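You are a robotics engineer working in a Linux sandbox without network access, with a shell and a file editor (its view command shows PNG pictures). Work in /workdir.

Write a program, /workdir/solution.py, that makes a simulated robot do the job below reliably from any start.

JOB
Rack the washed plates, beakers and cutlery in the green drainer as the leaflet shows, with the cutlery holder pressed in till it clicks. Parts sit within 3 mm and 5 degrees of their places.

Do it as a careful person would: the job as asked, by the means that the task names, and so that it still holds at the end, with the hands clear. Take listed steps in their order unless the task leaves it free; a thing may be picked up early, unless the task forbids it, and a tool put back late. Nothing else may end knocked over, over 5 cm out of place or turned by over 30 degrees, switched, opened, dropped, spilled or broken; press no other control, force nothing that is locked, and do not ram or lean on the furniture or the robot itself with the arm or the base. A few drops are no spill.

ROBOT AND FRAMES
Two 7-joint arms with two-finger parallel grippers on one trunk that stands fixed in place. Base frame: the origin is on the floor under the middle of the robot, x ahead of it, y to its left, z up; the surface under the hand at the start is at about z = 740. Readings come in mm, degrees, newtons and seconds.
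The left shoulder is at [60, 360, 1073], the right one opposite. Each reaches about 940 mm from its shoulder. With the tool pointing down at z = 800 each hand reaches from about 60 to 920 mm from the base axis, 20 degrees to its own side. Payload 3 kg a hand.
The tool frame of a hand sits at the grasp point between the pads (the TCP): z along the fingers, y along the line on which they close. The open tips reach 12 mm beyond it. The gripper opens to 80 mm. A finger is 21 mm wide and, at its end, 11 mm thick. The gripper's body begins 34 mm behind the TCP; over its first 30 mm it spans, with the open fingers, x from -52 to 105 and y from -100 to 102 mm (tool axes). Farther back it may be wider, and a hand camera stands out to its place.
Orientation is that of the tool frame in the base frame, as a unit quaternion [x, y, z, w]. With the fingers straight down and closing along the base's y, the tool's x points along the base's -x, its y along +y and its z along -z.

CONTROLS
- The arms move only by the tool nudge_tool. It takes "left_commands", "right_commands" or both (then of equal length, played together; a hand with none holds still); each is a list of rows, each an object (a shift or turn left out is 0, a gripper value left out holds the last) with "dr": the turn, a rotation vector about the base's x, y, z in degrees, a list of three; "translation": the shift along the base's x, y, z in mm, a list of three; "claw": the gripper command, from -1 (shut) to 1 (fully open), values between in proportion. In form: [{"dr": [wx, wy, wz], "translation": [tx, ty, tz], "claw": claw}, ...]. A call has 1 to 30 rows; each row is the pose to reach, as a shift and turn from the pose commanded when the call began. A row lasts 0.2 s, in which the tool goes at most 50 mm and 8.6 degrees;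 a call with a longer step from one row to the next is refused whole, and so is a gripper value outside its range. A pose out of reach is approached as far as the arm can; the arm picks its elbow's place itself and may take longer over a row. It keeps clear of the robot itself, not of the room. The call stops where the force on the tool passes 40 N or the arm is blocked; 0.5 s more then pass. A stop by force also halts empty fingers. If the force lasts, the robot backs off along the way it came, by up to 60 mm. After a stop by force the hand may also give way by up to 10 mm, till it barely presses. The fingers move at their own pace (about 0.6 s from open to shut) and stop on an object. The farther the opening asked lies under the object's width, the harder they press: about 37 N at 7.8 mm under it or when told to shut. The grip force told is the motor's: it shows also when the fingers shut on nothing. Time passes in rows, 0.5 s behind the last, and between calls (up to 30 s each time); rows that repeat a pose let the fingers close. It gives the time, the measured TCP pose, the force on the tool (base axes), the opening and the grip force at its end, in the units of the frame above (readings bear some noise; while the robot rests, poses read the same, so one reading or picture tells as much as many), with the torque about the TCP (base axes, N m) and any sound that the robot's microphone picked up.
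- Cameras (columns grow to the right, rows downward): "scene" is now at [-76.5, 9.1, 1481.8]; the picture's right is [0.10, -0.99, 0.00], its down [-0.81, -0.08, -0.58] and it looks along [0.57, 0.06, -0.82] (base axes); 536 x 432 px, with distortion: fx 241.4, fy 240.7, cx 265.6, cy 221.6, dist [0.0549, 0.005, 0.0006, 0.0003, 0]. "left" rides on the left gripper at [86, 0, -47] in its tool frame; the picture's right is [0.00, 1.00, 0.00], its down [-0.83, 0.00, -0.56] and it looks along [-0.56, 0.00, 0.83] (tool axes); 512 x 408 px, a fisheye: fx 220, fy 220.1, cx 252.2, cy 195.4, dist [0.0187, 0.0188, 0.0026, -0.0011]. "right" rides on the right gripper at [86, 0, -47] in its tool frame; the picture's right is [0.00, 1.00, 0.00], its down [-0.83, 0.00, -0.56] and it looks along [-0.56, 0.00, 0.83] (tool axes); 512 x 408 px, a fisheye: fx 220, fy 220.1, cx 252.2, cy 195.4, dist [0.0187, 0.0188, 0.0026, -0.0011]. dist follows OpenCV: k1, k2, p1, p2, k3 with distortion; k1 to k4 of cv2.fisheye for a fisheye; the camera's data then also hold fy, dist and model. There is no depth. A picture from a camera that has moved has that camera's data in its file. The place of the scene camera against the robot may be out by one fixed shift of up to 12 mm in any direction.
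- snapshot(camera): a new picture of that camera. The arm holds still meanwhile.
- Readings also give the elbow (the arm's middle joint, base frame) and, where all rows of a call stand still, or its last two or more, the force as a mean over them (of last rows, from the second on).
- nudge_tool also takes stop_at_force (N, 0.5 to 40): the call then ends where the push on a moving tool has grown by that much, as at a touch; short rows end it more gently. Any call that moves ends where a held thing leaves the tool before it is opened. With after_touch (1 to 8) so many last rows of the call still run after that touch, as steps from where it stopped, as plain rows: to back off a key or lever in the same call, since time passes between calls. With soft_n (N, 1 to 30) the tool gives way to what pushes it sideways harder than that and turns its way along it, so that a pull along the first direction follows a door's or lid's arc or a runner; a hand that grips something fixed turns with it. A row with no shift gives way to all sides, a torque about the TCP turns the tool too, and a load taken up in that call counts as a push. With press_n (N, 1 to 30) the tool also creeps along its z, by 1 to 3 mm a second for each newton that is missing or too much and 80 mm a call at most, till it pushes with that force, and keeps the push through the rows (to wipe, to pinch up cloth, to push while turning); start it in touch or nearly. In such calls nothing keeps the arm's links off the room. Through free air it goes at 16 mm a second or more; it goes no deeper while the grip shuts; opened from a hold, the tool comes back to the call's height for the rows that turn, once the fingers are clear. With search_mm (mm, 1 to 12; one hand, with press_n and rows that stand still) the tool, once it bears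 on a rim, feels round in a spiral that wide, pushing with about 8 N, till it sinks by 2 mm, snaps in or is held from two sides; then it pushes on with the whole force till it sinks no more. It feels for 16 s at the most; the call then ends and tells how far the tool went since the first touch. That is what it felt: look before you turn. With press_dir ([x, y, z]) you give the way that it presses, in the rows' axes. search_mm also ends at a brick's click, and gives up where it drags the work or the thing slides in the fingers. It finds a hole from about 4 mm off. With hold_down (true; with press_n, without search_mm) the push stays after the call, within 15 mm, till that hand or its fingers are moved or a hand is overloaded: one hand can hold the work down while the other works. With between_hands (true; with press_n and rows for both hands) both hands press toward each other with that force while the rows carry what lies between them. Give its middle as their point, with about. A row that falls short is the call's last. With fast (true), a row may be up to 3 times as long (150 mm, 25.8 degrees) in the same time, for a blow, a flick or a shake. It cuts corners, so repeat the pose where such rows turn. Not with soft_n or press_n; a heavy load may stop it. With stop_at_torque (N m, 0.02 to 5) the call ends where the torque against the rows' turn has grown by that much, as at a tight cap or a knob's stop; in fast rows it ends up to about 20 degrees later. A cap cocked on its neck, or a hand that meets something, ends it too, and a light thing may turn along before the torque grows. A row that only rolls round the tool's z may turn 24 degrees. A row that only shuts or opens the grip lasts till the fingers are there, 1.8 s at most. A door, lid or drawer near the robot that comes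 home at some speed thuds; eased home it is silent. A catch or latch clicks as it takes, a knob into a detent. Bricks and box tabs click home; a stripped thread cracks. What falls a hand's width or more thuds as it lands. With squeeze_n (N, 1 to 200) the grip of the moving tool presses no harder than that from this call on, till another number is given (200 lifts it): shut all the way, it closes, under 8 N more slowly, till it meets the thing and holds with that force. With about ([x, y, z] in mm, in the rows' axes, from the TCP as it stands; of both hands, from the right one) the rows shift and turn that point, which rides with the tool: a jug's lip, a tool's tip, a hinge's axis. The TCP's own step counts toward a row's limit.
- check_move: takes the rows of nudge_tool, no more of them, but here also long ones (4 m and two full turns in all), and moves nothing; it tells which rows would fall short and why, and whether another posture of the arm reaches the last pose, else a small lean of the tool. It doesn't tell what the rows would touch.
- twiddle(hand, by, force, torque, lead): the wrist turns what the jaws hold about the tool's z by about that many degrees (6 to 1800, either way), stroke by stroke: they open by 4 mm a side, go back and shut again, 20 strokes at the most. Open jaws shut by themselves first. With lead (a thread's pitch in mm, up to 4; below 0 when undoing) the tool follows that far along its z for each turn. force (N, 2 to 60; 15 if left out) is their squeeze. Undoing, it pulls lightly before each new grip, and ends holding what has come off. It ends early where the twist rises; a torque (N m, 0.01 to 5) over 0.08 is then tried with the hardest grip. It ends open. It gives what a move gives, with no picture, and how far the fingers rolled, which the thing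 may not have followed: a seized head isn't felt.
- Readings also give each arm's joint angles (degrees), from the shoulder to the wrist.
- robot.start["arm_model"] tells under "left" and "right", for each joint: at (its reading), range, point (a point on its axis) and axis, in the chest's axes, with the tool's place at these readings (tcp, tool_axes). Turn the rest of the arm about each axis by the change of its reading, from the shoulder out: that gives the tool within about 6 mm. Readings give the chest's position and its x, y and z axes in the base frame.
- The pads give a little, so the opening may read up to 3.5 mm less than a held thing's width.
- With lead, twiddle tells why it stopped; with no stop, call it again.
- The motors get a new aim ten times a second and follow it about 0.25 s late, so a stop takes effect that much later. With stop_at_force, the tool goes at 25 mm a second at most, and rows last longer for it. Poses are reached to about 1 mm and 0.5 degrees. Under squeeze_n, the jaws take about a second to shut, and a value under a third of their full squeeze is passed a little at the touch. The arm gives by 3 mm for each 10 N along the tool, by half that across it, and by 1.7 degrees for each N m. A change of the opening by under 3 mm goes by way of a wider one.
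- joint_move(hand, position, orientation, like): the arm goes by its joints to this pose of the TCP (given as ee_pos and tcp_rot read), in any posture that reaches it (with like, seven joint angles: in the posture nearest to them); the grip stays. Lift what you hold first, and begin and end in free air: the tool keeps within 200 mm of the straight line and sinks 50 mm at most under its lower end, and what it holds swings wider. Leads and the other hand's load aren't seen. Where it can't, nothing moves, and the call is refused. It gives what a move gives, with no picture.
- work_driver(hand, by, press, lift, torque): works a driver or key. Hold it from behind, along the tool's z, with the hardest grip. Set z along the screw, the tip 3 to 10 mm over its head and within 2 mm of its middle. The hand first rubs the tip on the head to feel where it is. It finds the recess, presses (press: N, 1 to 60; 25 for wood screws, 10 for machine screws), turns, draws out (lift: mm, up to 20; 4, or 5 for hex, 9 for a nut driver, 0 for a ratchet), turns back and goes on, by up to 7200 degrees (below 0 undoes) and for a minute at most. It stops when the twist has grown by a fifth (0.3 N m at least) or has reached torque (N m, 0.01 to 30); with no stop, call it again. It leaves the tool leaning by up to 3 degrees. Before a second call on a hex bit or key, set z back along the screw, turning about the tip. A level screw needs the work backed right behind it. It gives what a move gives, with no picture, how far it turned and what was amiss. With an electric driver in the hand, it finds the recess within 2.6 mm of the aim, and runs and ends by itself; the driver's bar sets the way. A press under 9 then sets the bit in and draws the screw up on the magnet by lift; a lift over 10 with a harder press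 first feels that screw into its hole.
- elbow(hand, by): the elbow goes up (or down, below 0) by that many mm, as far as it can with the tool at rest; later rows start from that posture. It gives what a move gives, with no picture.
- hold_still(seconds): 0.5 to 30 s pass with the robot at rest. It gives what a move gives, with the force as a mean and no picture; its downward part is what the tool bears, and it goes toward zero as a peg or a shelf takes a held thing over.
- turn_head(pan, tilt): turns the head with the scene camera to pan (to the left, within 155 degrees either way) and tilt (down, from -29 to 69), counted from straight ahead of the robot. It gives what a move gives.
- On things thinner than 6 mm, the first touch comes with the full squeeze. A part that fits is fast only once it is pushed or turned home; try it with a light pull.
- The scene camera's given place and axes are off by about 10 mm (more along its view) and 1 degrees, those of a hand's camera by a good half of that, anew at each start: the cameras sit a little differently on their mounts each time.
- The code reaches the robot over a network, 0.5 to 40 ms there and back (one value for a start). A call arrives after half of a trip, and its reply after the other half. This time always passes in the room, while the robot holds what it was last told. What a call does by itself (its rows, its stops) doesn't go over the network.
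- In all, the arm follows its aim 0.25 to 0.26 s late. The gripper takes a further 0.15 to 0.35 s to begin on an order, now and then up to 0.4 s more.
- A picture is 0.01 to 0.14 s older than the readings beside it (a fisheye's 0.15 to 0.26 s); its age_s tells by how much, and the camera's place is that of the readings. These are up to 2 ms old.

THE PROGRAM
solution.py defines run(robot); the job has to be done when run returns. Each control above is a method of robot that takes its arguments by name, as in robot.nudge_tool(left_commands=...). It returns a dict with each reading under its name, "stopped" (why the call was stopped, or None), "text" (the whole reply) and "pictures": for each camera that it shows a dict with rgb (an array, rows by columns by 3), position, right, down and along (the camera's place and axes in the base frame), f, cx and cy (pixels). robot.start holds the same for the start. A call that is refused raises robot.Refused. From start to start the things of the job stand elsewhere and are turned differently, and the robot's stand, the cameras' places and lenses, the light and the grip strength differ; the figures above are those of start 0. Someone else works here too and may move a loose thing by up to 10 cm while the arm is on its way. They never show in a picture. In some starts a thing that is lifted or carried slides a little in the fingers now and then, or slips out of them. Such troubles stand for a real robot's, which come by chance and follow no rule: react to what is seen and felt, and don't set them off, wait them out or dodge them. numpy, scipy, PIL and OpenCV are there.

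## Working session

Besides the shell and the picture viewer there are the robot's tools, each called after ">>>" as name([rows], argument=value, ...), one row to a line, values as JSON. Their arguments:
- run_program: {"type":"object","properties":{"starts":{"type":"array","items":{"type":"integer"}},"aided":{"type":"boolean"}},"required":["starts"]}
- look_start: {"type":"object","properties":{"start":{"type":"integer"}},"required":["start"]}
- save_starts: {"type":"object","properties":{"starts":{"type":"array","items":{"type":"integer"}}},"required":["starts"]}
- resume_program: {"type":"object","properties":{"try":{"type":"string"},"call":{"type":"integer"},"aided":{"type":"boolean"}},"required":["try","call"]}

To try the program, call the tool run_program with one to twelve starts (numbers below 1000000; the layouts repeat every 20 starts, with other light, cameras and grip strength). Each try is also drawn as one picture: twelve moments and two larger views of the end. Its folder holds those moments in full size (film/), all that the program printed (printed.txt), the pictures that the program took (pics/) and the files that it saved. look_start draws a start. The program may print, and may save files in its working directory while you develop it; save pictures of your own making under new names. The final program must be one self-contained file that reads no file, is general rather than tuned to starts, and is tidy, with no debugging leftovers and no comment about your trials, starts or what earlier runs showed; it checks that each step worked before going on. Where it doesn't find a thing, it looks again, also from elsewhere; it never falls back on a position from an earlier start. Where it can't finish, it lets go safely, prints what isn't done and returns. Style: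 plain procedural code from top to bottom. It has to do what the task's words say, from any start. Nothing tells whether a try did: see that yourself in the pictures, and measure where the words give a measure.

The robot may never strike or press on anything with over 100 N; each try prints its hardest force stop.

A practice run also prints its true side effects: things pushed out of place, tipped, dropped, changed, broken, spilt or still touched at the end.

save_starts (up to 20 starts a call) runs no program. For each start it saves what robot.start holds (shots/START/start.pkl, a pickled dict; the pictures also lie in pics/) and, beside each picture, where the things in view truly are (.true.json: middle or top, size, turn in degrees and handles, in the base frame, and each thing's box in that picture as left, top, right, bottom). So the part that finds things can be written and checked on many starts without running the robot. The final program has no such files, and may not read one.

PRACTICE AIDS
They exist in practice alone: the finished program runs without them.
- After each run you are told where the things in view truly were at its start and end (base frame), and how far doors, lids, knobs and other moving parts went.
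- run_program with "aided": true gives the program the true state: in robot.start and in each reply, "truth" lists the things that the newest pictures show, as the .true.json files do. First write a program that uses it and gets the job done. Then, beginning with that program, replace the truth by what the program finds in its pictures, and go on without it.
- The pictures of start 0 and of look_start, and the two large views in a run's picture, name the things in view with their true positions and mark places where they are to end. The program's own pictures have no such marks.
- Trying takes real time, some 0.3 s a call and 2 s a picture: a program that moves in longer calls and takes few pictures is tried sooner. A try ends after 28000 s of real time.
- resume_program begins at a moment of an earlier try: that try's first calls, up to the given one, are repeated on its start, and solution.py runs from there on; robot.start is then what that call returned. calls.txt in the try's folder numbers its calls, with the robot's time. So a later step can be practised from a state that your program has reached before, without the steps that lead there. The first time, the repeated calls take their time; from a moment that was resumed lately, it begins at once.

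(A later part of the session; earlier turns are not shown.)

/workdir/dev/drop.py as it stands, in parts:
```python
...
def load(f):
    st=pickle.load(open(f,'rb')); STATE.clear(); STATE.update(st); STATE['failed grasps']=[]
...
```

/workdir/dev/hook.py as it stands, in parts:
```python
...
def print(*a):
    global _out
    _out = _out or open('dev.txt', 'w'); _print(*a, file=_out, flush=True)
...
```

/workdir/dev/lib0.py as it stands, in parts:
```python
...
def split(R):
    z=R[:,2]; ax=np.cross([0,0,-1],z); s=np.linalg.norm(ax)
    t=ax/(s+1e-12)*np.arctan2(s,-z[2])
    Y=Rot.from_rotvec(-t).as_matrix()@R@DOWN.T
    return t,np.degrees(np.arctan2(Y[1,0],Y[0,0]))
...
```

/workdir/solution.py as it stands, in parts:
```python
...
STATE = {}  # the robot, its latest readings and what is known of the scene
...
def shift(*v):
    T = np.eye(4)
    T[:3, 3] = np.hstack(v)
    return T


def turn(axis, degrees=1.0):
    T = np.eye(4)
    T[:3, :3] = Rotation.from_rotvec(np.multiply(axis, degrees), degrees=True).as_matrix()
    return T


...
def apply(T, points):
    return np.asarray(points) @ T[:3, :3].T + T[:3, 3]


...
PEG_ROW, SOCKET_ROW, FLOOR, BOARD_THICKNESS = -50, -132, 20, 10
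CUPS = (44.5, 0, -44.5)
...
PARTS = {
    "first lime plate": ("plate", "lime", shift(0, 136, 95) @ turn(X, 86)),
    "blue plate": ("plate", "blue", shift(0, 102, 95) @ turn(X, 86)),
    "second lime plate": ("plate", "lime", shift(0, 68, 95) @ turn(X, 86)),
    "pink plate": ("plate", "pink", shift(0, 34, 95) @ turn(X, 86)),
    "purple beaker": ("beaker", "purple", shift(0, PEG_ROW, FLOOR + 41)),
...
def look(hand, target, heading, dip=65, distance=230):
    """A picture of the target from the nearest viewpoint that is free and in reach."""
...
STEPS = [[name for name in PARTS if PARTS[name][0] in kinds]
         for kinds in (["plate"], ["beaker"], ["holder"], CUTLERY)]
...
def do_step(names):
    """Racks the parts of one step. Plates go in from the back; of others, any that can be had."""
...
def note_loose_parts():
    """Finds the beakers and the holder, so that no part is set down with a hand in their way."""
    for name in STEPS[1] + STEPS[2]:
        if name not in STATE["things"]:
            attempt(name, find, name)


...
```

View /tmp/m049.png

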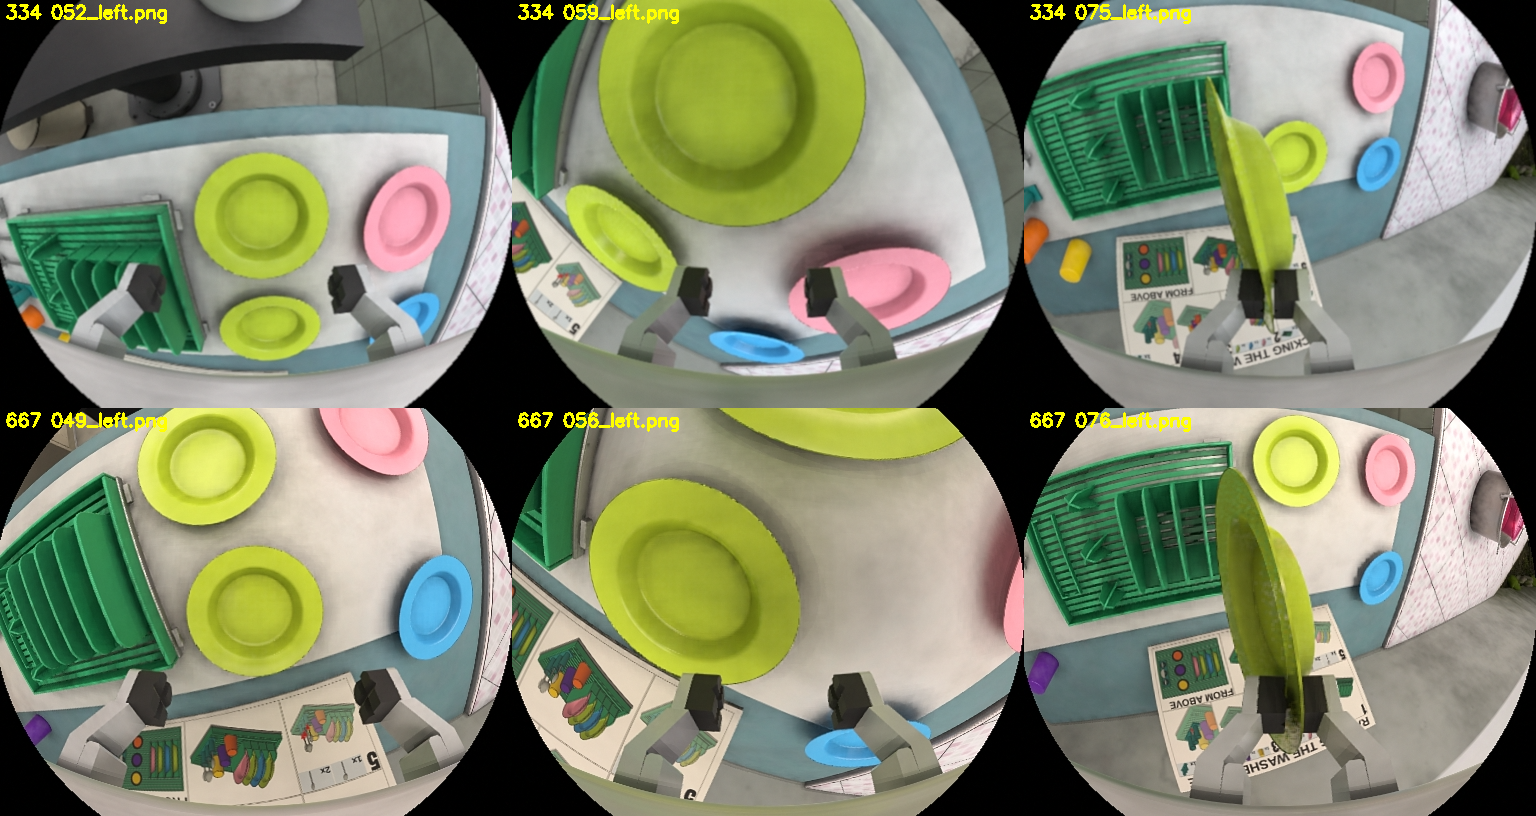

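```bash
cd /workdir; ls dev | tr '\n' ' '; echo; python - <<'E'
import glob,pickle,numpy as np
rows=[]
for f in sorted(glob.glob('runs/*/end.pkl')):
    try: t=pickle.load(open(f,'rb'))
    except Exception: continue
    for x in t:
        if x['name'] in('rice spoon','small ladle') and x['centre'][2]>830: rows.append((f.split('/')[1],x['name'],x['tilt']))
for n in ('rice spoon','small ladle'):
    v=np.array([r[2] for r in rows if r[1]==n],float); print(n,len(v),np.percentile(v,[0,5,50,95,100]))
print([r for r in rows if r[2]<9][:10])
E
ls -d runs/00* runs/01* | sed 's/runs.//' | tr '\n' ' '; echo; for d in runs/00[3-9]_*; do grep -H -i "spoon\|ladle" $d/printed.txt 2>/dev/null | cut -c1-220 | head -8; done | head -50; grep -n '"far spoon"\|"ladle":.*shift\|SOCKET_ROW.*turn' runs/00*/solution.py runs/01[0-3]*/solution.py 2>/dev/null | cut -c1-200 | head -20
```

```text
b1.py c1.py c2.py c3.py c4.py c5.py c6.py c7.py calib0.py calib1.py calib2.py cam.py chk048.py chk049.py cmp.py ctx.py d1.py drop.py drop2.py drop3.py dropper.py e2.py e3.py e4.py e5.py e6.py e7.py e_final1.py e_final2.py e_final3.py ed.py ev.py ev1.py fin.py hook.py hp.py j.py k1.py k2.py kin.py l1.py l2.py l3.py l4.py l5.py l6.py l7.py last.sh lg.py lib0.py lie.py lint.py m1.py mkresume.py mv.py off.py p2.py plantest.py q1.py q2.py q3.py q4.py q5.py q6.py q7.py q8.py q9.py r1.py replay.py resume.py rf.py rg.py selfc.py show.py sol_020.py solution_048.py sp.py src_023 src_024 src_025 src_030 src_034 src_037 src_038 src_039 src_041 src_044 sum.py sv.py t1.py t2.py t3.py t4.py t5.py t6.py t7.py t8.py t9.py t_jm.py t_jm2.py t_jm3.py tr.py v x0.npy x1.npy x1.py x2.py x3.py 
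rice spoon 137 [10. 11. 14. 16. 17.]
small ladle 63 [14. 14. 15. 16. 82.]
[]
002_start1 003_start0 004_start0 005_start0 006_start0 007_start0 008_start0 009_start0 010_start0 011_start0 012_start0 013_start0 014_start0 015_start33 015_start38 016_start0 017_start0 018_start0 019_start21 019_start23 
runs/003_start0/printed.txt:[{'name': 'small plate', 'centre': [315.0, 295.0, 763.0], 'size': [150.0, 150.0, 26.0], 'yaw': -90.0, 'tilt': 0, 'foot_top_z': [750.0, 776.0]}, {'name': 'small plate', 'centre': [561.0, 502.0,
```

```bash
cd /workdir; for d in runs/00[5-9]_start0 runs/01[0-8]_start0 runs/019_start21; do echo "-- $d: $(grep -h -i 'spoon.*shift\|ladle.*shift\|CUPS\[0\]' $d/solution.py 2>/dev/null | head -2 | tr -s ' ' | cut -c1-150 | tr '\n' '|')"; done; for d in runs/00[5-9]_start0 runs/01[0-4]_start0; do grep -H -i "spoon\|ladle" $d/printed.txt $d/dev.txt 2>/dev/null | grep -v "small plate" | cut -c1-200 | head -6; done | head -40; cmp solution.py runs/049_start667/solution.py && echo "final file = the one that ran"; grep -c "slipped out" runs/04[89]_start*/printed.txt | grep -v ":0"; grep -c "has slid" runs/04[89]_start*/printed.txt | grep -v ":0" | wc -l
```

```text
-- runs/005_start0: 
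-- runs/006_start0: 
-- runs/007_start0: 
-- runs/008_start0: 
-- runs/009_start0: 
-- runs/010_start0: 
-- runs/011_start0: 
-- runs/012_start0: 
-- runs/013_start0: 
-- runs/014_start0: 
-- runs/016_start0:  "far spoon": ("spoon", None, shift(CUPS[0], SOCKET_ROW - 1, FLOOR + 6) @ turn(X, 8)),| "near spoon": ("spoon", None, shift(CUPS[2], SOCKET_ROW - 1, FLOOR + 6) @ turn(X, 8)),|
-- runs/017_start0:  "far spoon": ("spoon", None, shift(CUPS[0], SOCKET_ROW - 1, FLOOR + 6) @ turn(X, 8)),| "near spoon": ("spoon", None, shift(CUPS[2], SOCKET_ROW - 1, FLOOR + 6) @ turn(X, 8)),|
-- runs/018_start0:  "far spoon": ("spoon", None, shift(CUPS[0], SOCKET_ROW - 1, FLOOR + 6) @ turn(X, 8)),| "near spoon": ("spoon", None, shift(CUPS[2], SOCKET_ROW - 1, FLOOR + 6) @ turn(X, 8)),|
-- runs/019_start21:  "far spoon": ("spoon", None, shift(CUPS[0], SOCKET_ROW - 1, FLOOR + 6) @ turn(X, 8)),| "near spoon": ("spoon", None, shift(CUPS[2], SOCKET_ROW - 1, FLOOR + 6) @ turn(X, 8)),|
final file = the one that ran
runs/048_start321/printed.txt:3
runs/048_start324/printed.txt:1
runs/048_start325/printed.txt:2
runs/048_start328/printed.txt:1
runs/049_start336/printed.txt:2
8
```

```bash
cd /workdir; cat build.sh; cat > dev/upright.py <<'E'


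# ---- experiment: how does cutlery come to rest after different releases
_call2 = call
SEEN = {}
def call(control, **a):
    r = _call2(control, **a)
    if r.get('truth') is not None: SEEN['now'] = r['truth']
    return r
def sits_right(name, views):
    return STATE['clicked']
def report(label):
    D = STATE['drainer']
    look('right', apply(D, [0, SOCKET_ROW, 120]), -90, 65, 170)
    print(label, round(STATE['readings']['clock']), [(t['name'][-5:], apply(inv(D), t['centre']).round().tolist(), t['tilt']) for t in SEEN['now'] if t['name'] in ('rice spoon', 'small ladle') and t['centre'][2] > 820])
def do_job():
    y = round(STATE['drainer'][1, 3] / 50 - 0.5); x = round(STATE['drainer'][0, 3] / 50 - 8.1)
    foot, lean = {(0, 0): (0, 0), (1, 1): (0, -2), (1, 0): (-6.5, 3.5), (2, 1): (-7.5, 4.5)}[x, y]
    print('release foot', foot, 'lean', lean)
    for name, cup in (('far spoon', 0), ('near spoon', 2), ('ladle', 1)):
        PARTS[name] = PARTS[name][:2] + (shift(CUPS[cup], SOCKET_ROW + foot, FLOOR + 6) @ turn(X, lean),)
    note_loose_parts()
    do_step(STEPS[2])
    for name in STEPS[3]:
        do_step([name]); report(name)
    call('hold_still', seconds=30); report('later')
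E
./build.sh dev/upright.py; tail -5 solution.py
```

```text
#!/bin/bash
cd /workdir; cat src/*.py "$@" | python -c "
import re,sys
sys.stdout.write(re.sub(r'\n+(# -{20,} )', r'\n\n\n\1', sys.stdin.read()))" > solution.py
    note_loose_parts()
    do_step(STEPS[2])
    for name in STEPS[3]:
        do_step([name]); report(name)
    call('hold_still', seconds=30); report('later')
```

>>> run_program(starts=[320,323,324,332], aided=true)

```text
start 320: the program ran to its end; ended at 475 s after 275 calls; force stops 0; side effects: none; picture: runs/050_start320/film.png
truly, at the start (base frame, mm): small plate middle [315.0, 295.0, 763.0], turned -90.0 degrees; small plate middle [561.0, 502.0, 763.0], turned 109.0 degrees; small plate middle [495.0, 295.0, 763.0], turned -90.0 degrees; small plate middle [322.0, 549.0, 763.0], turned -2.0 degrees; beaker middle [358.0, -415.0, 787.0], turned 136.0 degrees; beaker middle [615.0, -359.0, 781.0], turned 126.0 degrees; beaker middle [581.0, -156.0, 791.0], turned 21.0 degrees; rice spoon middle [390.0, -255.0, 755.0], turned 27.0 degrees; rice spoon middle [333.0, -255.0, 755.0], turned 27.0 degrees; small ladle middle [270.0, -273.0, 761.0], turned 101.0 degrees; cutlery holder middle [465.0, -240.0, 788.0], turned -179.0 degrees; drainer leaflet middle [761.0, 165.0, 873.0], turned -86.0 degrees; dish drainer middle [405.0, 25.0, 794.0], turned -90.0 degrees; long draining board middle [405.0, 90.0, 754.0], turned -90.0 degrees
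truly, at the end (base frame, mm): small plate middle [315.0, 295.0, 763.0], turned -90.0 degrees; small plate middle [561.0, 502.0, 763.0], turned 109.0 degrees; small plate middle [495.0, 295.0, 763.0], turned -90.0 degrees; small plate middle [322.0, 549.0, 763.0], turned -2.0 degrees; beaker middle [358.0, -416.0, 787.0], turned 136.0 degrees; beaker middle [615.0, -359.0, 781.0], turned 126.0 degrees; beaker middle [581.0, -156.0, 791.0], turned 21.0 degrees; rice spoon middle [360.0, -123.0, 850.0], turned -94.0 degrees; rice spoon middle [448.0, -123.0, 850.0], turned -87.0 degrees; small ladle middle [405.0, -132.0, 866.0], turned -90.0 degrees; cutlery holder middle [404.0, -107.0, 808.0], turned 90.0 degrees
release foot 0 lean 0
far spoon 222 [('spoon', [43.0, -147.0, 99.0], 14)]
near spoon 333 [('spoon', [-45.0, -148.0, 99.0], 14), ('spoon', [43.0, -148.0, 99.0], 14)]
ladle 437 [('spoon', [-45.0, -148.0, 99.0], 14), ('spoon', [43.0, -148.0, 99.0], 14), ('ladle', [-0.0, -157.0, 115.0], 14)]
later 469 [('spoon', [-45.0, -148.0, 99.0], 14), ('spoon', [43.0, -148.0, 99.0], 14), ('ladle', [-0.0, -157.0, 115.0], 14)]
Not done: first lime plate, blue plate, second lime plate, pink plate, purple beaker, yellow beaker, orange beaker

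start 323: the program ran to its end; ended at 326 s after 197 calls; force stops 0; side effects: none; picture: runs/050_start323/film.png
truly, at the start (base frame, mm): small plate middle [365.0, 345.0, 763.0], turned -90.0 degrees; small plate middle [568.0, 561.0, 763.0], turned -167.0 degrees; small plate middle [545.0, 345.0, 763.0], turned -90.0 degrees; small plate middle [365.0, 525.0, 763.0], turned -90.0 degrees; beaker middle [572.0, -389.0, 781.0], turned 39.0 degrees; beaker middle [679.0, -331.0, 781.0], turned -164.0 degrees; beaker middle [692.0, -124.0, 781.0], turned -142.0 degrees; rice spoon middle [440.0, -205.0, 755.0], turned 26.0 degrees; rice spoon middle [383.0, -205.0, 755.0], turned 26.0 degrees; small ladle middle [320.0, -223.0, 761.0], turned 100.0 degrees; cutlery holder middle [513.0, -220.0, 788.0], turned 0.0 degrees; drainer leaflet middle [776.0, 173.0, 873.0], turned -90.0 degrees; dish drainer middle [455.0, 75.0, 794.0], turned -90.0 degrees; long draining board middle [455.0, 140.0, 754.0], turned -90.0 degrees
truly, at the end (base frame, mm): small plate middle [365.0, 345.0, 763.0], turned -90.0 degrees; small plate middle [568.0, 561.0, 763.0], turned -167.0 degrees; small plate middle [545.0, 345.0, 763.0], turned -90.0 degrees; small plate middle [365.0, 525.0, 763.0], turned -90.0 degrees; beaker middle [572.0, -389.0, 781.0], turned 39.0 degrees; beaker middle [679.0, -331.0, 781.0], turned -164.0 degrees; beaker middle [692.0, -124.0, 781.0], turned -142.0 degrees; rice spoon middle [425.0, 15.0, 789.0], turned -5.0 degrees; rice spoon middle [498.0, -74.0, 850.0], turned -88.0 degrees; small ladle middle [454.0, -83.0, 866.0], turned -91.0 degrees; cutlery holder middle [454.0, -57.0, 808.0], turned -90.0 degrees
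release foot 0 lean -2
far spoon 162 [('spoon', [44.0, -147.0, 99.0], 14)]
near spoon 220 [('spoon', [44.0, -147.0, 99.0], 14)]
ladle 285 [('spoon', [44.0, -148.0, 99.0], 14), ('ladle', [-0.0, -158.0, 115.0], 14)]
later 320 [('spoon', [44.0, -148.0, 99.0], 14), ('ladle', [-0.0, -158.0, 115.0], 14)]
Not done: first lime plate, blue plate, second lime plate, pink plate, purple beaker, yellow beaker, orange beaker

start 324: the program ran to its end; ended at 369 s after 220 calls; force stops 0; side effects: none; picture: runs/050_start324/film.png
truly, at the start (base frame, mm): small plate middle [361.0, 325.0, 763.0], turned 178.0 degrees; small plate middle [617.0, 509.0, 763.0], turned -53.0 degrees; small plate middle [594.0, 281.0, 763.0], turned 179.0 degrees; small plate middle [337.0, 553.0, 763.0], turned -57.0 degrees; beaker middle [484.0, -424.0, 781.0], turned 89.0 degrees; beaker middle [394.0, -428.0, 781.0], turned -134.0 degrees; beaker middle [677.0, -356.0, 781.0], turned -150.0 degrees; rice spoon middle [440.0, -255.0, 755.0], turned 27.0 degrees; rice spoon middle [383.0, -255.0, 755.0], turned 27.0 degrees; small ladle middle [320.0, -273.0, 761.0], turned 101.0 degrees; cutlery holder middle [595.0, -215.0, 788.0], turned -74.0 degrees; drainer leaflet middle [795.0, 125.0, 873.0], turned -88.0 degrees; dish drainer middle [455.0, 25.0, 794.0], turned -90.0 degrees; long draining board middle [455.0, 90.0, 754.0], turned -90.0 degrees
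truly, at the end (base frame, mm): small plate middle [361.0, 325.0, 763.0], turned 178.0 degrees; small plate middle [617.0, 509.0, 763.0], turned -53.0 degrees; small plate middle [594.0, 281.0, 763.0], turned 179.0 degrees; small plate middle [337.0, 553.0, 763.0], turned -57.0 degrees; beaker middle [484.0, -424.0, 781.0], turned 89.0 degrees; beaker middle [394.0, -428.0, 781.0], turned -134.0 degrees; beaker middle [677.0, -356.0, 781.0], turned -150.0 degrees; rice spoon middle [406.0, -121.0, 853.0], turned -94.0 degrees; rice spoon middle [503.0, -122.0, 852.0], turned -75.0 degrees; small ladle middle [456.0, -130.0, 870.0], turned -89.0 degrees; cutlery holder middle [455.0, -107.0, 808.0], turned -89.0 degrees
release foot -6.5 lean 3.5
far spoon 208 [('spoon', [43.0, -147.0, 103.0], 5)]
near spoon 269 [('spoon', [-43.0, -147.0, 103.0], 6), ('spoon', [43.0, -147.0, 103.0], 5)]
ladle 331 [('spoon', [-50.0, -145.0, 103.0], 8), ('spoon', [47.0, -147.0, 102.0], 8), ('ladle', [0.0, -155.0, 120.0], 5)]
later 364 [('spoon', [-50.0, -145.0, 103.0], 8), ('spoon', [47.0, -147.0, 102.0], 8), ('ladle', [0.0, -155.0, 120.0], 5)]
Not done: first lime plate, blue plate, second lime plate, pink plate, purple beaker, yellow beaker, orange beaker

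start 332: the program ran to its end; ended at 509 s after 290 calls; force stops 0; side effects: none; picture: runs/050_start332/film.png
truly, at the start (base frame, mm): small plate middle [415.0, 345.0, 763.0], turned -90.0 degrees; small plate middle [680.0, 568.0, 763.0], turned 14.0 degrees; small plate middle [595.0, 345.0, 763.0], turned -90.0 degrees; small plate middle [389.0, 556.0, 763.0], turned 96.0 degrees; beaker middle [711.0, -313.0, 786.0], turned 8.0 degrees; beaker middle [531.0, -375.0, 781.0], turned -15.0 degrees; beaker middle [705.0, -84.0, 787.0], turned 133.0 degrees; rice spoon middle [490.0, -205.0, 755.0], turned 27.0 degrees; rice spoon middle [433.0, -205.0, 755.0], turned 27.0 degrees; small ladle middle [370.0, -223.0, 761.0], turned 101.0 degrees; cutlery holder middle [563.0, -220.0, 788.0], turned 0.0 degrees; long draining board middle [505.0, 140.0, 754.0], turned -90.0 degrees; dish drainer middle [505.0, 75.0, 794.0], turned -90.0 degrees; drainer leaflet middle [852.0, 133.0, 873.0], turned -89.0 degrees
truly, at the end (base frame, mm): small plate middle [415.0, 345.0, 763.0], turned -90.0 degrees; small plate middle [680.0, 568.0, 763.0], turned 14.0 degrees; small plate middle [595.0, 345.0, 763.0], turned -90.0 degrees; small plate middle [389.0, 556.0, 763.0], turned 96.0 degrees; beaker middle [711.0, -313.0, 786.0], turned 8.0 degrees; beaker middle [531.0, -382.0, 781.0], turned -14.0 degrees; beaker middle [705.0, -84.0, 787.0], turned 133.0 degrees; rice spoon middle [460.0, -77.0, 850.0], turned -98.0 degrees; rice spoon middle [548.0, -76.0, 852.0], turned -90.0 degrees; small ladle middle [506.0, -87.0, 865.0], turned -89.0 degrees; cutlery holder middle [505.0, -59.0, 808.0], turned -90.0 degrees
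release foot -7.5 lean 4.5
far spoon: it has slid in the fingers
far spoon 218 [('spoon', [44.0, -150.0, 101.0], 7)]
near spoon: it has slid in the fingers
near spoon: it is no longer where it was
near spoon: the hand met something
near spoon 405 [('spoon', [-44.0, -152.0, 99.0], 16), ('spoon', [44.0, -151.0, 101.0], 8)]
ladle 471 [('spoon', [-44.0, -152.0, 99.0], 16), ('spoon', [44.0, -151.0, 101.0], 8), ('ladle', [2.0, -162.0, 114.0], 16)]
later 503 [('spoon', [-44.0, -152.0, 99.0], 16), ('spoon', [44.0, -151.0, 101.0], 8), ('ladle', [2.0, -162.0, 114.0], 16)]
Not done: first lime plate, blue plate, second lime plate, pink plate, purple beaker, yellow beaker, orange beaker
```

```bash
cd /workdir; ./build.sh; cmp solution.py dev/solution_048.py && echo restored
```

```text
restored
```

>>> run_program(starts=[701,705,713,716])

```text
start 701: the program ran to its end; ended at 769 s after 500 calls; force stops 0; side effects: none; picture: runs/051_start701/film.png
truly, at the start (base frame, mm): small plate middle [415.0, 295.0, 763.0], turned -90.0 degrees; small plate middle [676.0, 488.0, 763.0], turned 3.0 degrees; small plate middle [626.0, 312.0, 763.0], turned -180.0 degrees; small plate middle [457.0, 523.0, 763.0], turned -51.0 degrees; beaker middle [735.0, -205.0, 781.0], turned 10.0 degrees; beaker middle [561.0, -283.0, 791.0], turned 18.0 degrees; beaker middle [708.0, 8.0, 787.0], turned -122.0 degrees; rice spoon middle [490.0, -255.0, 755.0], turned 27.0 degrees; rice spoon middle [433.0, -255.0, 755.0], turned 27.0 degrees; small ladle middle [370.0, -273.0, 761.0], turned 101.0 degrees; cutlery holder middle [492.0, -367.0, 788.0], turned -88.0 degrees; long draining board middle [505.0, 90.0, 754.0], turned -90.0 degrees; dish drainer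 middle [505.0, 25.0, 794.0], turned -90.0 degrees; drainer leaflet middle [862.0, 155.0, 873.0], turned -90.0 degrees
truly, at the end (base frame, mm): small plate middle [505.0, 93.0, 846.0], turned -4.0 degrees; small plate middle [505.0, 127.0, 844.0], turned 3.0 degrees; small plate middle [505.0, 161.0, 845.0], turned 174.0 degrees; small plate middle [505.0, 59.0, 844.0], turned -19.0 degrees; beaker middle [432.0, -25.0, 811.0], turned 18.0 degrees; beaker middle [504.0, -26.0, 811.0], turned 53.0 degrees; beaker middle [578.0, -24.0, 811.0], turned -86.0 degrees; rice spoon middle [457.0, -123.0, 850.0], turned -105.0 degrees; rice spoon middle [549.0, -123.0, 850.0], turned -87.0 degrees; small ladle middle [505.0, -133.0, 866.0], turned -90.0 degrees; cutlery holder middle [505.0, -107.0, 808.0], turned -90.0 degrees
pink plate: it is no longer where it was
Everything is racked.

start 705: the program ran to its end; ended at 897 s after 532 calls; force stops 1, the hardest at 40 N; side effects: none; picture: runs/051_start705/film.png
truly, at the start (base frame, mm): small plate middle [345.0, 206.0, 763.0], turned -14.0 degrees; small plate middle [587.0, 368.0, 763.0], turned -172.0 degrees; small plate middle [545.0, 195.0, 763.0], turned -90.0 degrees; small plate middle [327.0, 409.0, 763.0], turned 94.0 degrees; beaker middle [675.0, -88.0, 775.0], turned 99.0 degrees; beaker middle [508.0, -321.0, 791.0], turned 102.0 degrees; beaker middle [681.0, -388.0, 781.0], turned 23.0 degrees; rice spoon middle [440.0, -355.0, 755.0], turned 27.0 degrees; rice spoon middle [383.0, -355.0, 755.0], turned 27.0 degrees; small ladle middle [320.0, -373.0, 761.0], turned 100.0 degrees; cutlery holder middle [520.0, -471.0, 788.0], turned -13.0 degrees; drainer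 leaflet middle [813.0, 60.0, 873.0], turned -92.0 degrees; long draining board middle [455.0, -10.0, 754.0], turned -90.0 degrees; dish drainer middle [455.0, -75.0, 794.0], turned -90.0 degrees
truly, at the end (base frame, mm): small plate middle [456.0, -7.0, 844.0], turned -174.0 degrees; small plate middle [456.0, 27.0, 844.0], turned -174.0 degrees; small plate middle [456.0, 61.0, 844.0], turned -3.0 degrees; small plate middle [456.0, -41.0, 845.0], turned 174.0 degrees; beaker middle [381.0, -125.0, 811.0], turned -176.0 degrees; beaker middle [456.0, -125.0, 811.0], turned 146.0 degrees; beaker middle [528.0, -125.0, 811.0], turned 115.0 degrees; rice spoon middle [407.0, -223.0, 850.0], turned -101.0 degrees; rice spoon middle [499.0, -224.0, 850.0], turned -85.0 degrees; small ladle middle [455.0, -233.0, 866.0], turned -90.0 degrees; cutlery holder middle [455.0, -207.0, 808.0], turned -90.0 degrees; steaming rack middle [372.0, 984.0, 791.0], turned -90.0 degrees
second lime plate: stopped in row 7 (left hand): the force on the tool passed its limit at 40 N (the readings are from after the stop); the commanded pose is now the measured one
ladle: it slipped out of the fingers
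Everything is racked.

start 713: the program ran to its end; ended at 903 s after 569 calls; force stops 0; side effects: none; picture: runs/051_start713/film.png
truly, at the start (base frame, mm): small plate middle [415.0, 345.0, 763.0], turned -90.0 degrees; small plate middle [641.0, 571.0, 763.0], turned -109.0 degrees; small plate middle [595.0, 345.0, 763.0], turned -90.0 degrees; small plate middle [401.0, 607.0, 763.0], turned 150.0 degrees; beaker middle [675.0, -220.0, 791.0], turned -142.0 degrees; beaker middle [572.0, -240.0, 791.0], turned 1.0 degrees; beaker middle [675.0, -68.0, 791.0], turned -113.0 degrees; rice spoon middle [490.0, -205.0, 755.0], turned 27.0 degrees; rice spoon middle [433.0, -205.0, 755.0], turned 27.0 degrees; small ladle middle [370.0, -223.0, 761.0], turned 101.0 degrees; cutlery holder middle [454.0, -417.0, 757.0], turned 69.0 degrees; dish drainer middle [505.0, 75.0, 794.0], turned -90.0 degrees; drainer leaflet middle [843.0, 152.0, 873.0], turned -85.0 degrees; long draining board middle [505.0, 140.0, 754.0], turned -90.0 degrees
truly, at the end (base frame, mm): small plate middle [505.0, 143.0, 845.0], turned -165.0 degrees; small plate middle [505.0, 177.0, 844.0], turned -19.0 degrees; small plate middle [505.0, 211.0, 846.0], turned -4.0 degrees; small plate middle [505.0, 109.0, 846.0], turned 179.0 degrees; beaker middle [432.0, 26.0, 811.0], turned -128.0 degrees; beaker middle [506.0, 26.0, 811.0], turned 45.0 degrees; beaker middle [576.0, 26.0, 811.0], turned -47.0 degrees; rice spoon middle [459.0, -73.0, 851.0], turned -94.0 degrees; rice spoon middle [549.0, -74.0, 850.0], turned -90.0 degrees; small ladle middle [503.0, -84.0, 866.0], turned -96.0 degrees; cutlery holder middle [506.0, -58.0, 808.0],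 turned -90.0 degrees
pink plate: it slipped out of the fingers
far spoon: it is no longer where it was
ladle: it slipped out of the fingers
ladle: it has slid in the fingers
right hand: it slipped out of the fingers
Everything is racked.

start 716: the program ran to its end; ended at 720 s after 470 calls; force stops 0; side effects: none; picture: runs/051_start716/film.png
truly, at the start (base frame, mm): small plate middle [415.0, 195.0, 763.0], turned -90.0 degrees; small plate middle [674.0, 389.0, 763.0], turned -5.0 degrees; small plate middle [595.0, 195.0, 763.0], turned -90.0 degrees; small plate middle [460.0, 434.0, 763.0], turned 131.0 degrees; beaker middle [715.0, -443.0, 781.0], turned -95.0 degrees; beaker middle [545.0, -532.0, 781.0], turned -118.0 degrees; beaker middle [738.0, -284.0, 781.0], turned 84.0 degrees; rice spoon middle [490.0, -355.0, 755.0], turned 27.0 degrees; rice spoon middle [433.0, -355.0, 755.0], turned 27.0 degrees; small ladle middle [370.0, -373.0, 761.0], turned 101.0 degrees; cutlery holder middle [606.0, -370.0, 788.0], turned 108.0 degrees; dish drainer middle [505.0, -75.0, 794.0], turned -90.0 degrees; long draining board middle [505.0, -10.0, 754.0], turned -90.0 degrees
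truly, at the end (base frame, mm): small plate middle [505.0, -7.0, 846.0], turned 178.0 degrees; small plate middle [505.0, 27.0, 844.0], turned 6.0 degrees; small plate middle [505.0, 61.0, 845.0], turned -164.0 degrees; small plate middle [505.0, -41.0, 846.0], turned 179.0 degrees; beaker middle [431.0, -124.0, 811.0], turned -32.0 degrees; beaker middle [504.0, -124.0, 811.0], turned -54.0 degrees; beaker middle [577.0, -124.0, 811.0], turned 163.0 degrees; rice spoon middle [461.0, -223.0, 850.0], turned -93.0 degrees; rice spoon middle [550.0, -222.0, 851.0], turned -87.0 degrees; small ladle middle [505.0, -232.0, 866.0], turned -89.0 degrees; cutlery holder middle [505.0, -207.0, 808.0], turned 90.0 degrees
ladle: it is no longer where it was
Everything is racked.
```

```bash
cd /workdir; cmp solution.py dev/solution_048.py && cmp solution.py runs/051_start716/solution.py && echo "final = tested"; P="runs/048_start*/printed.txt runs/049_start*/printed.txt runs/051_start*/printed.txt"; echo racked $(cat $P | grep -c "Everything is racked"); echo slips $(cat $P | grep -c "slipped out") in $(grep -l "slipped out" $P | wc -l); echo slid $(cat $P | grep -c "has slid") in $(grep -l "has slid" $P | wc -l); grep -n "truth\|open(" solution.py
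```

```text
final = tested
racked 28
slips 13 in 7
slid 12 in 9
```

View /workdir/runs/051_start713/film.png

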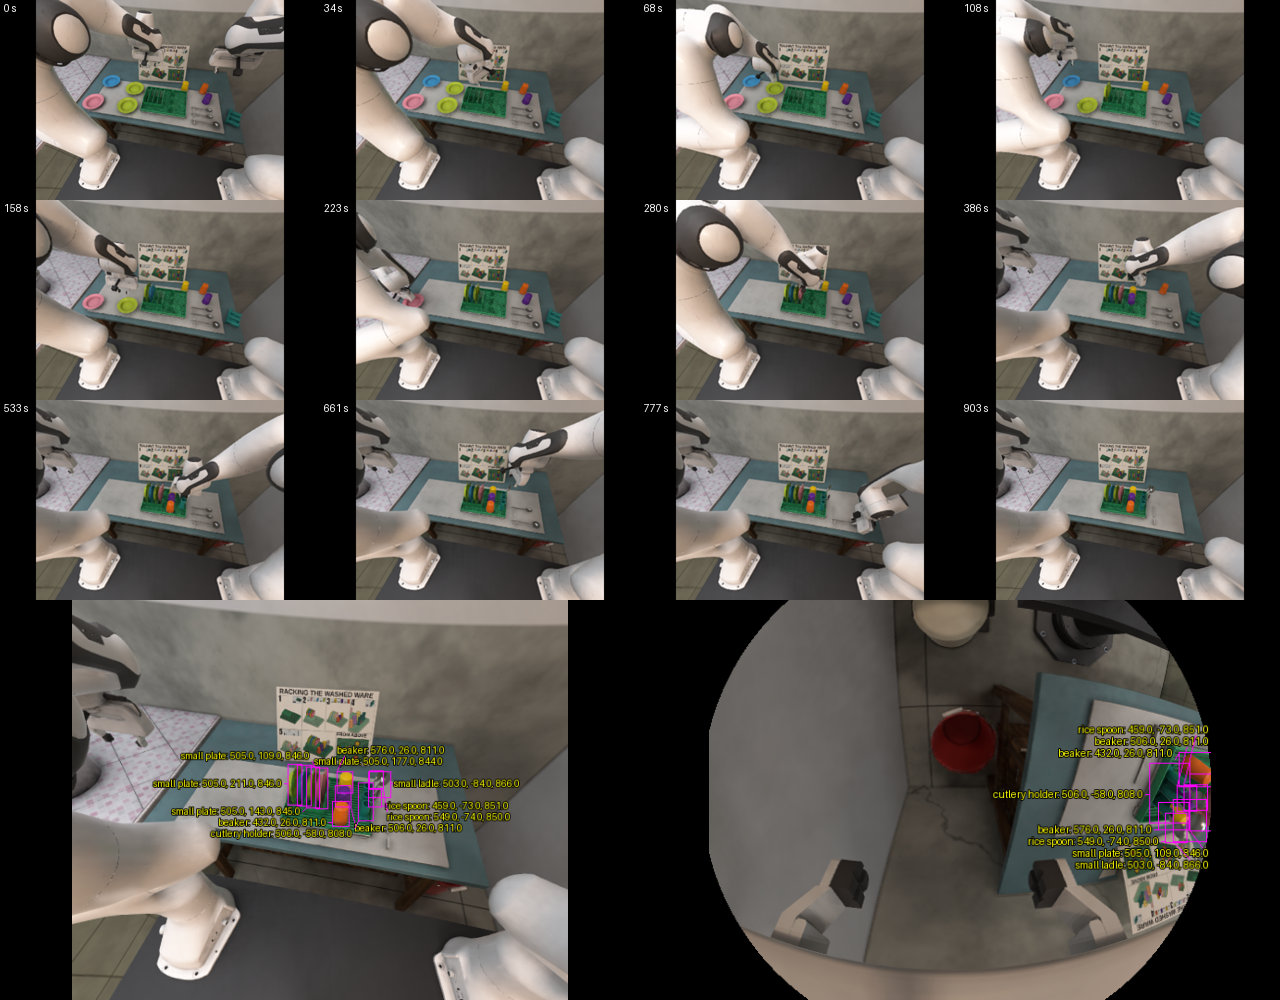

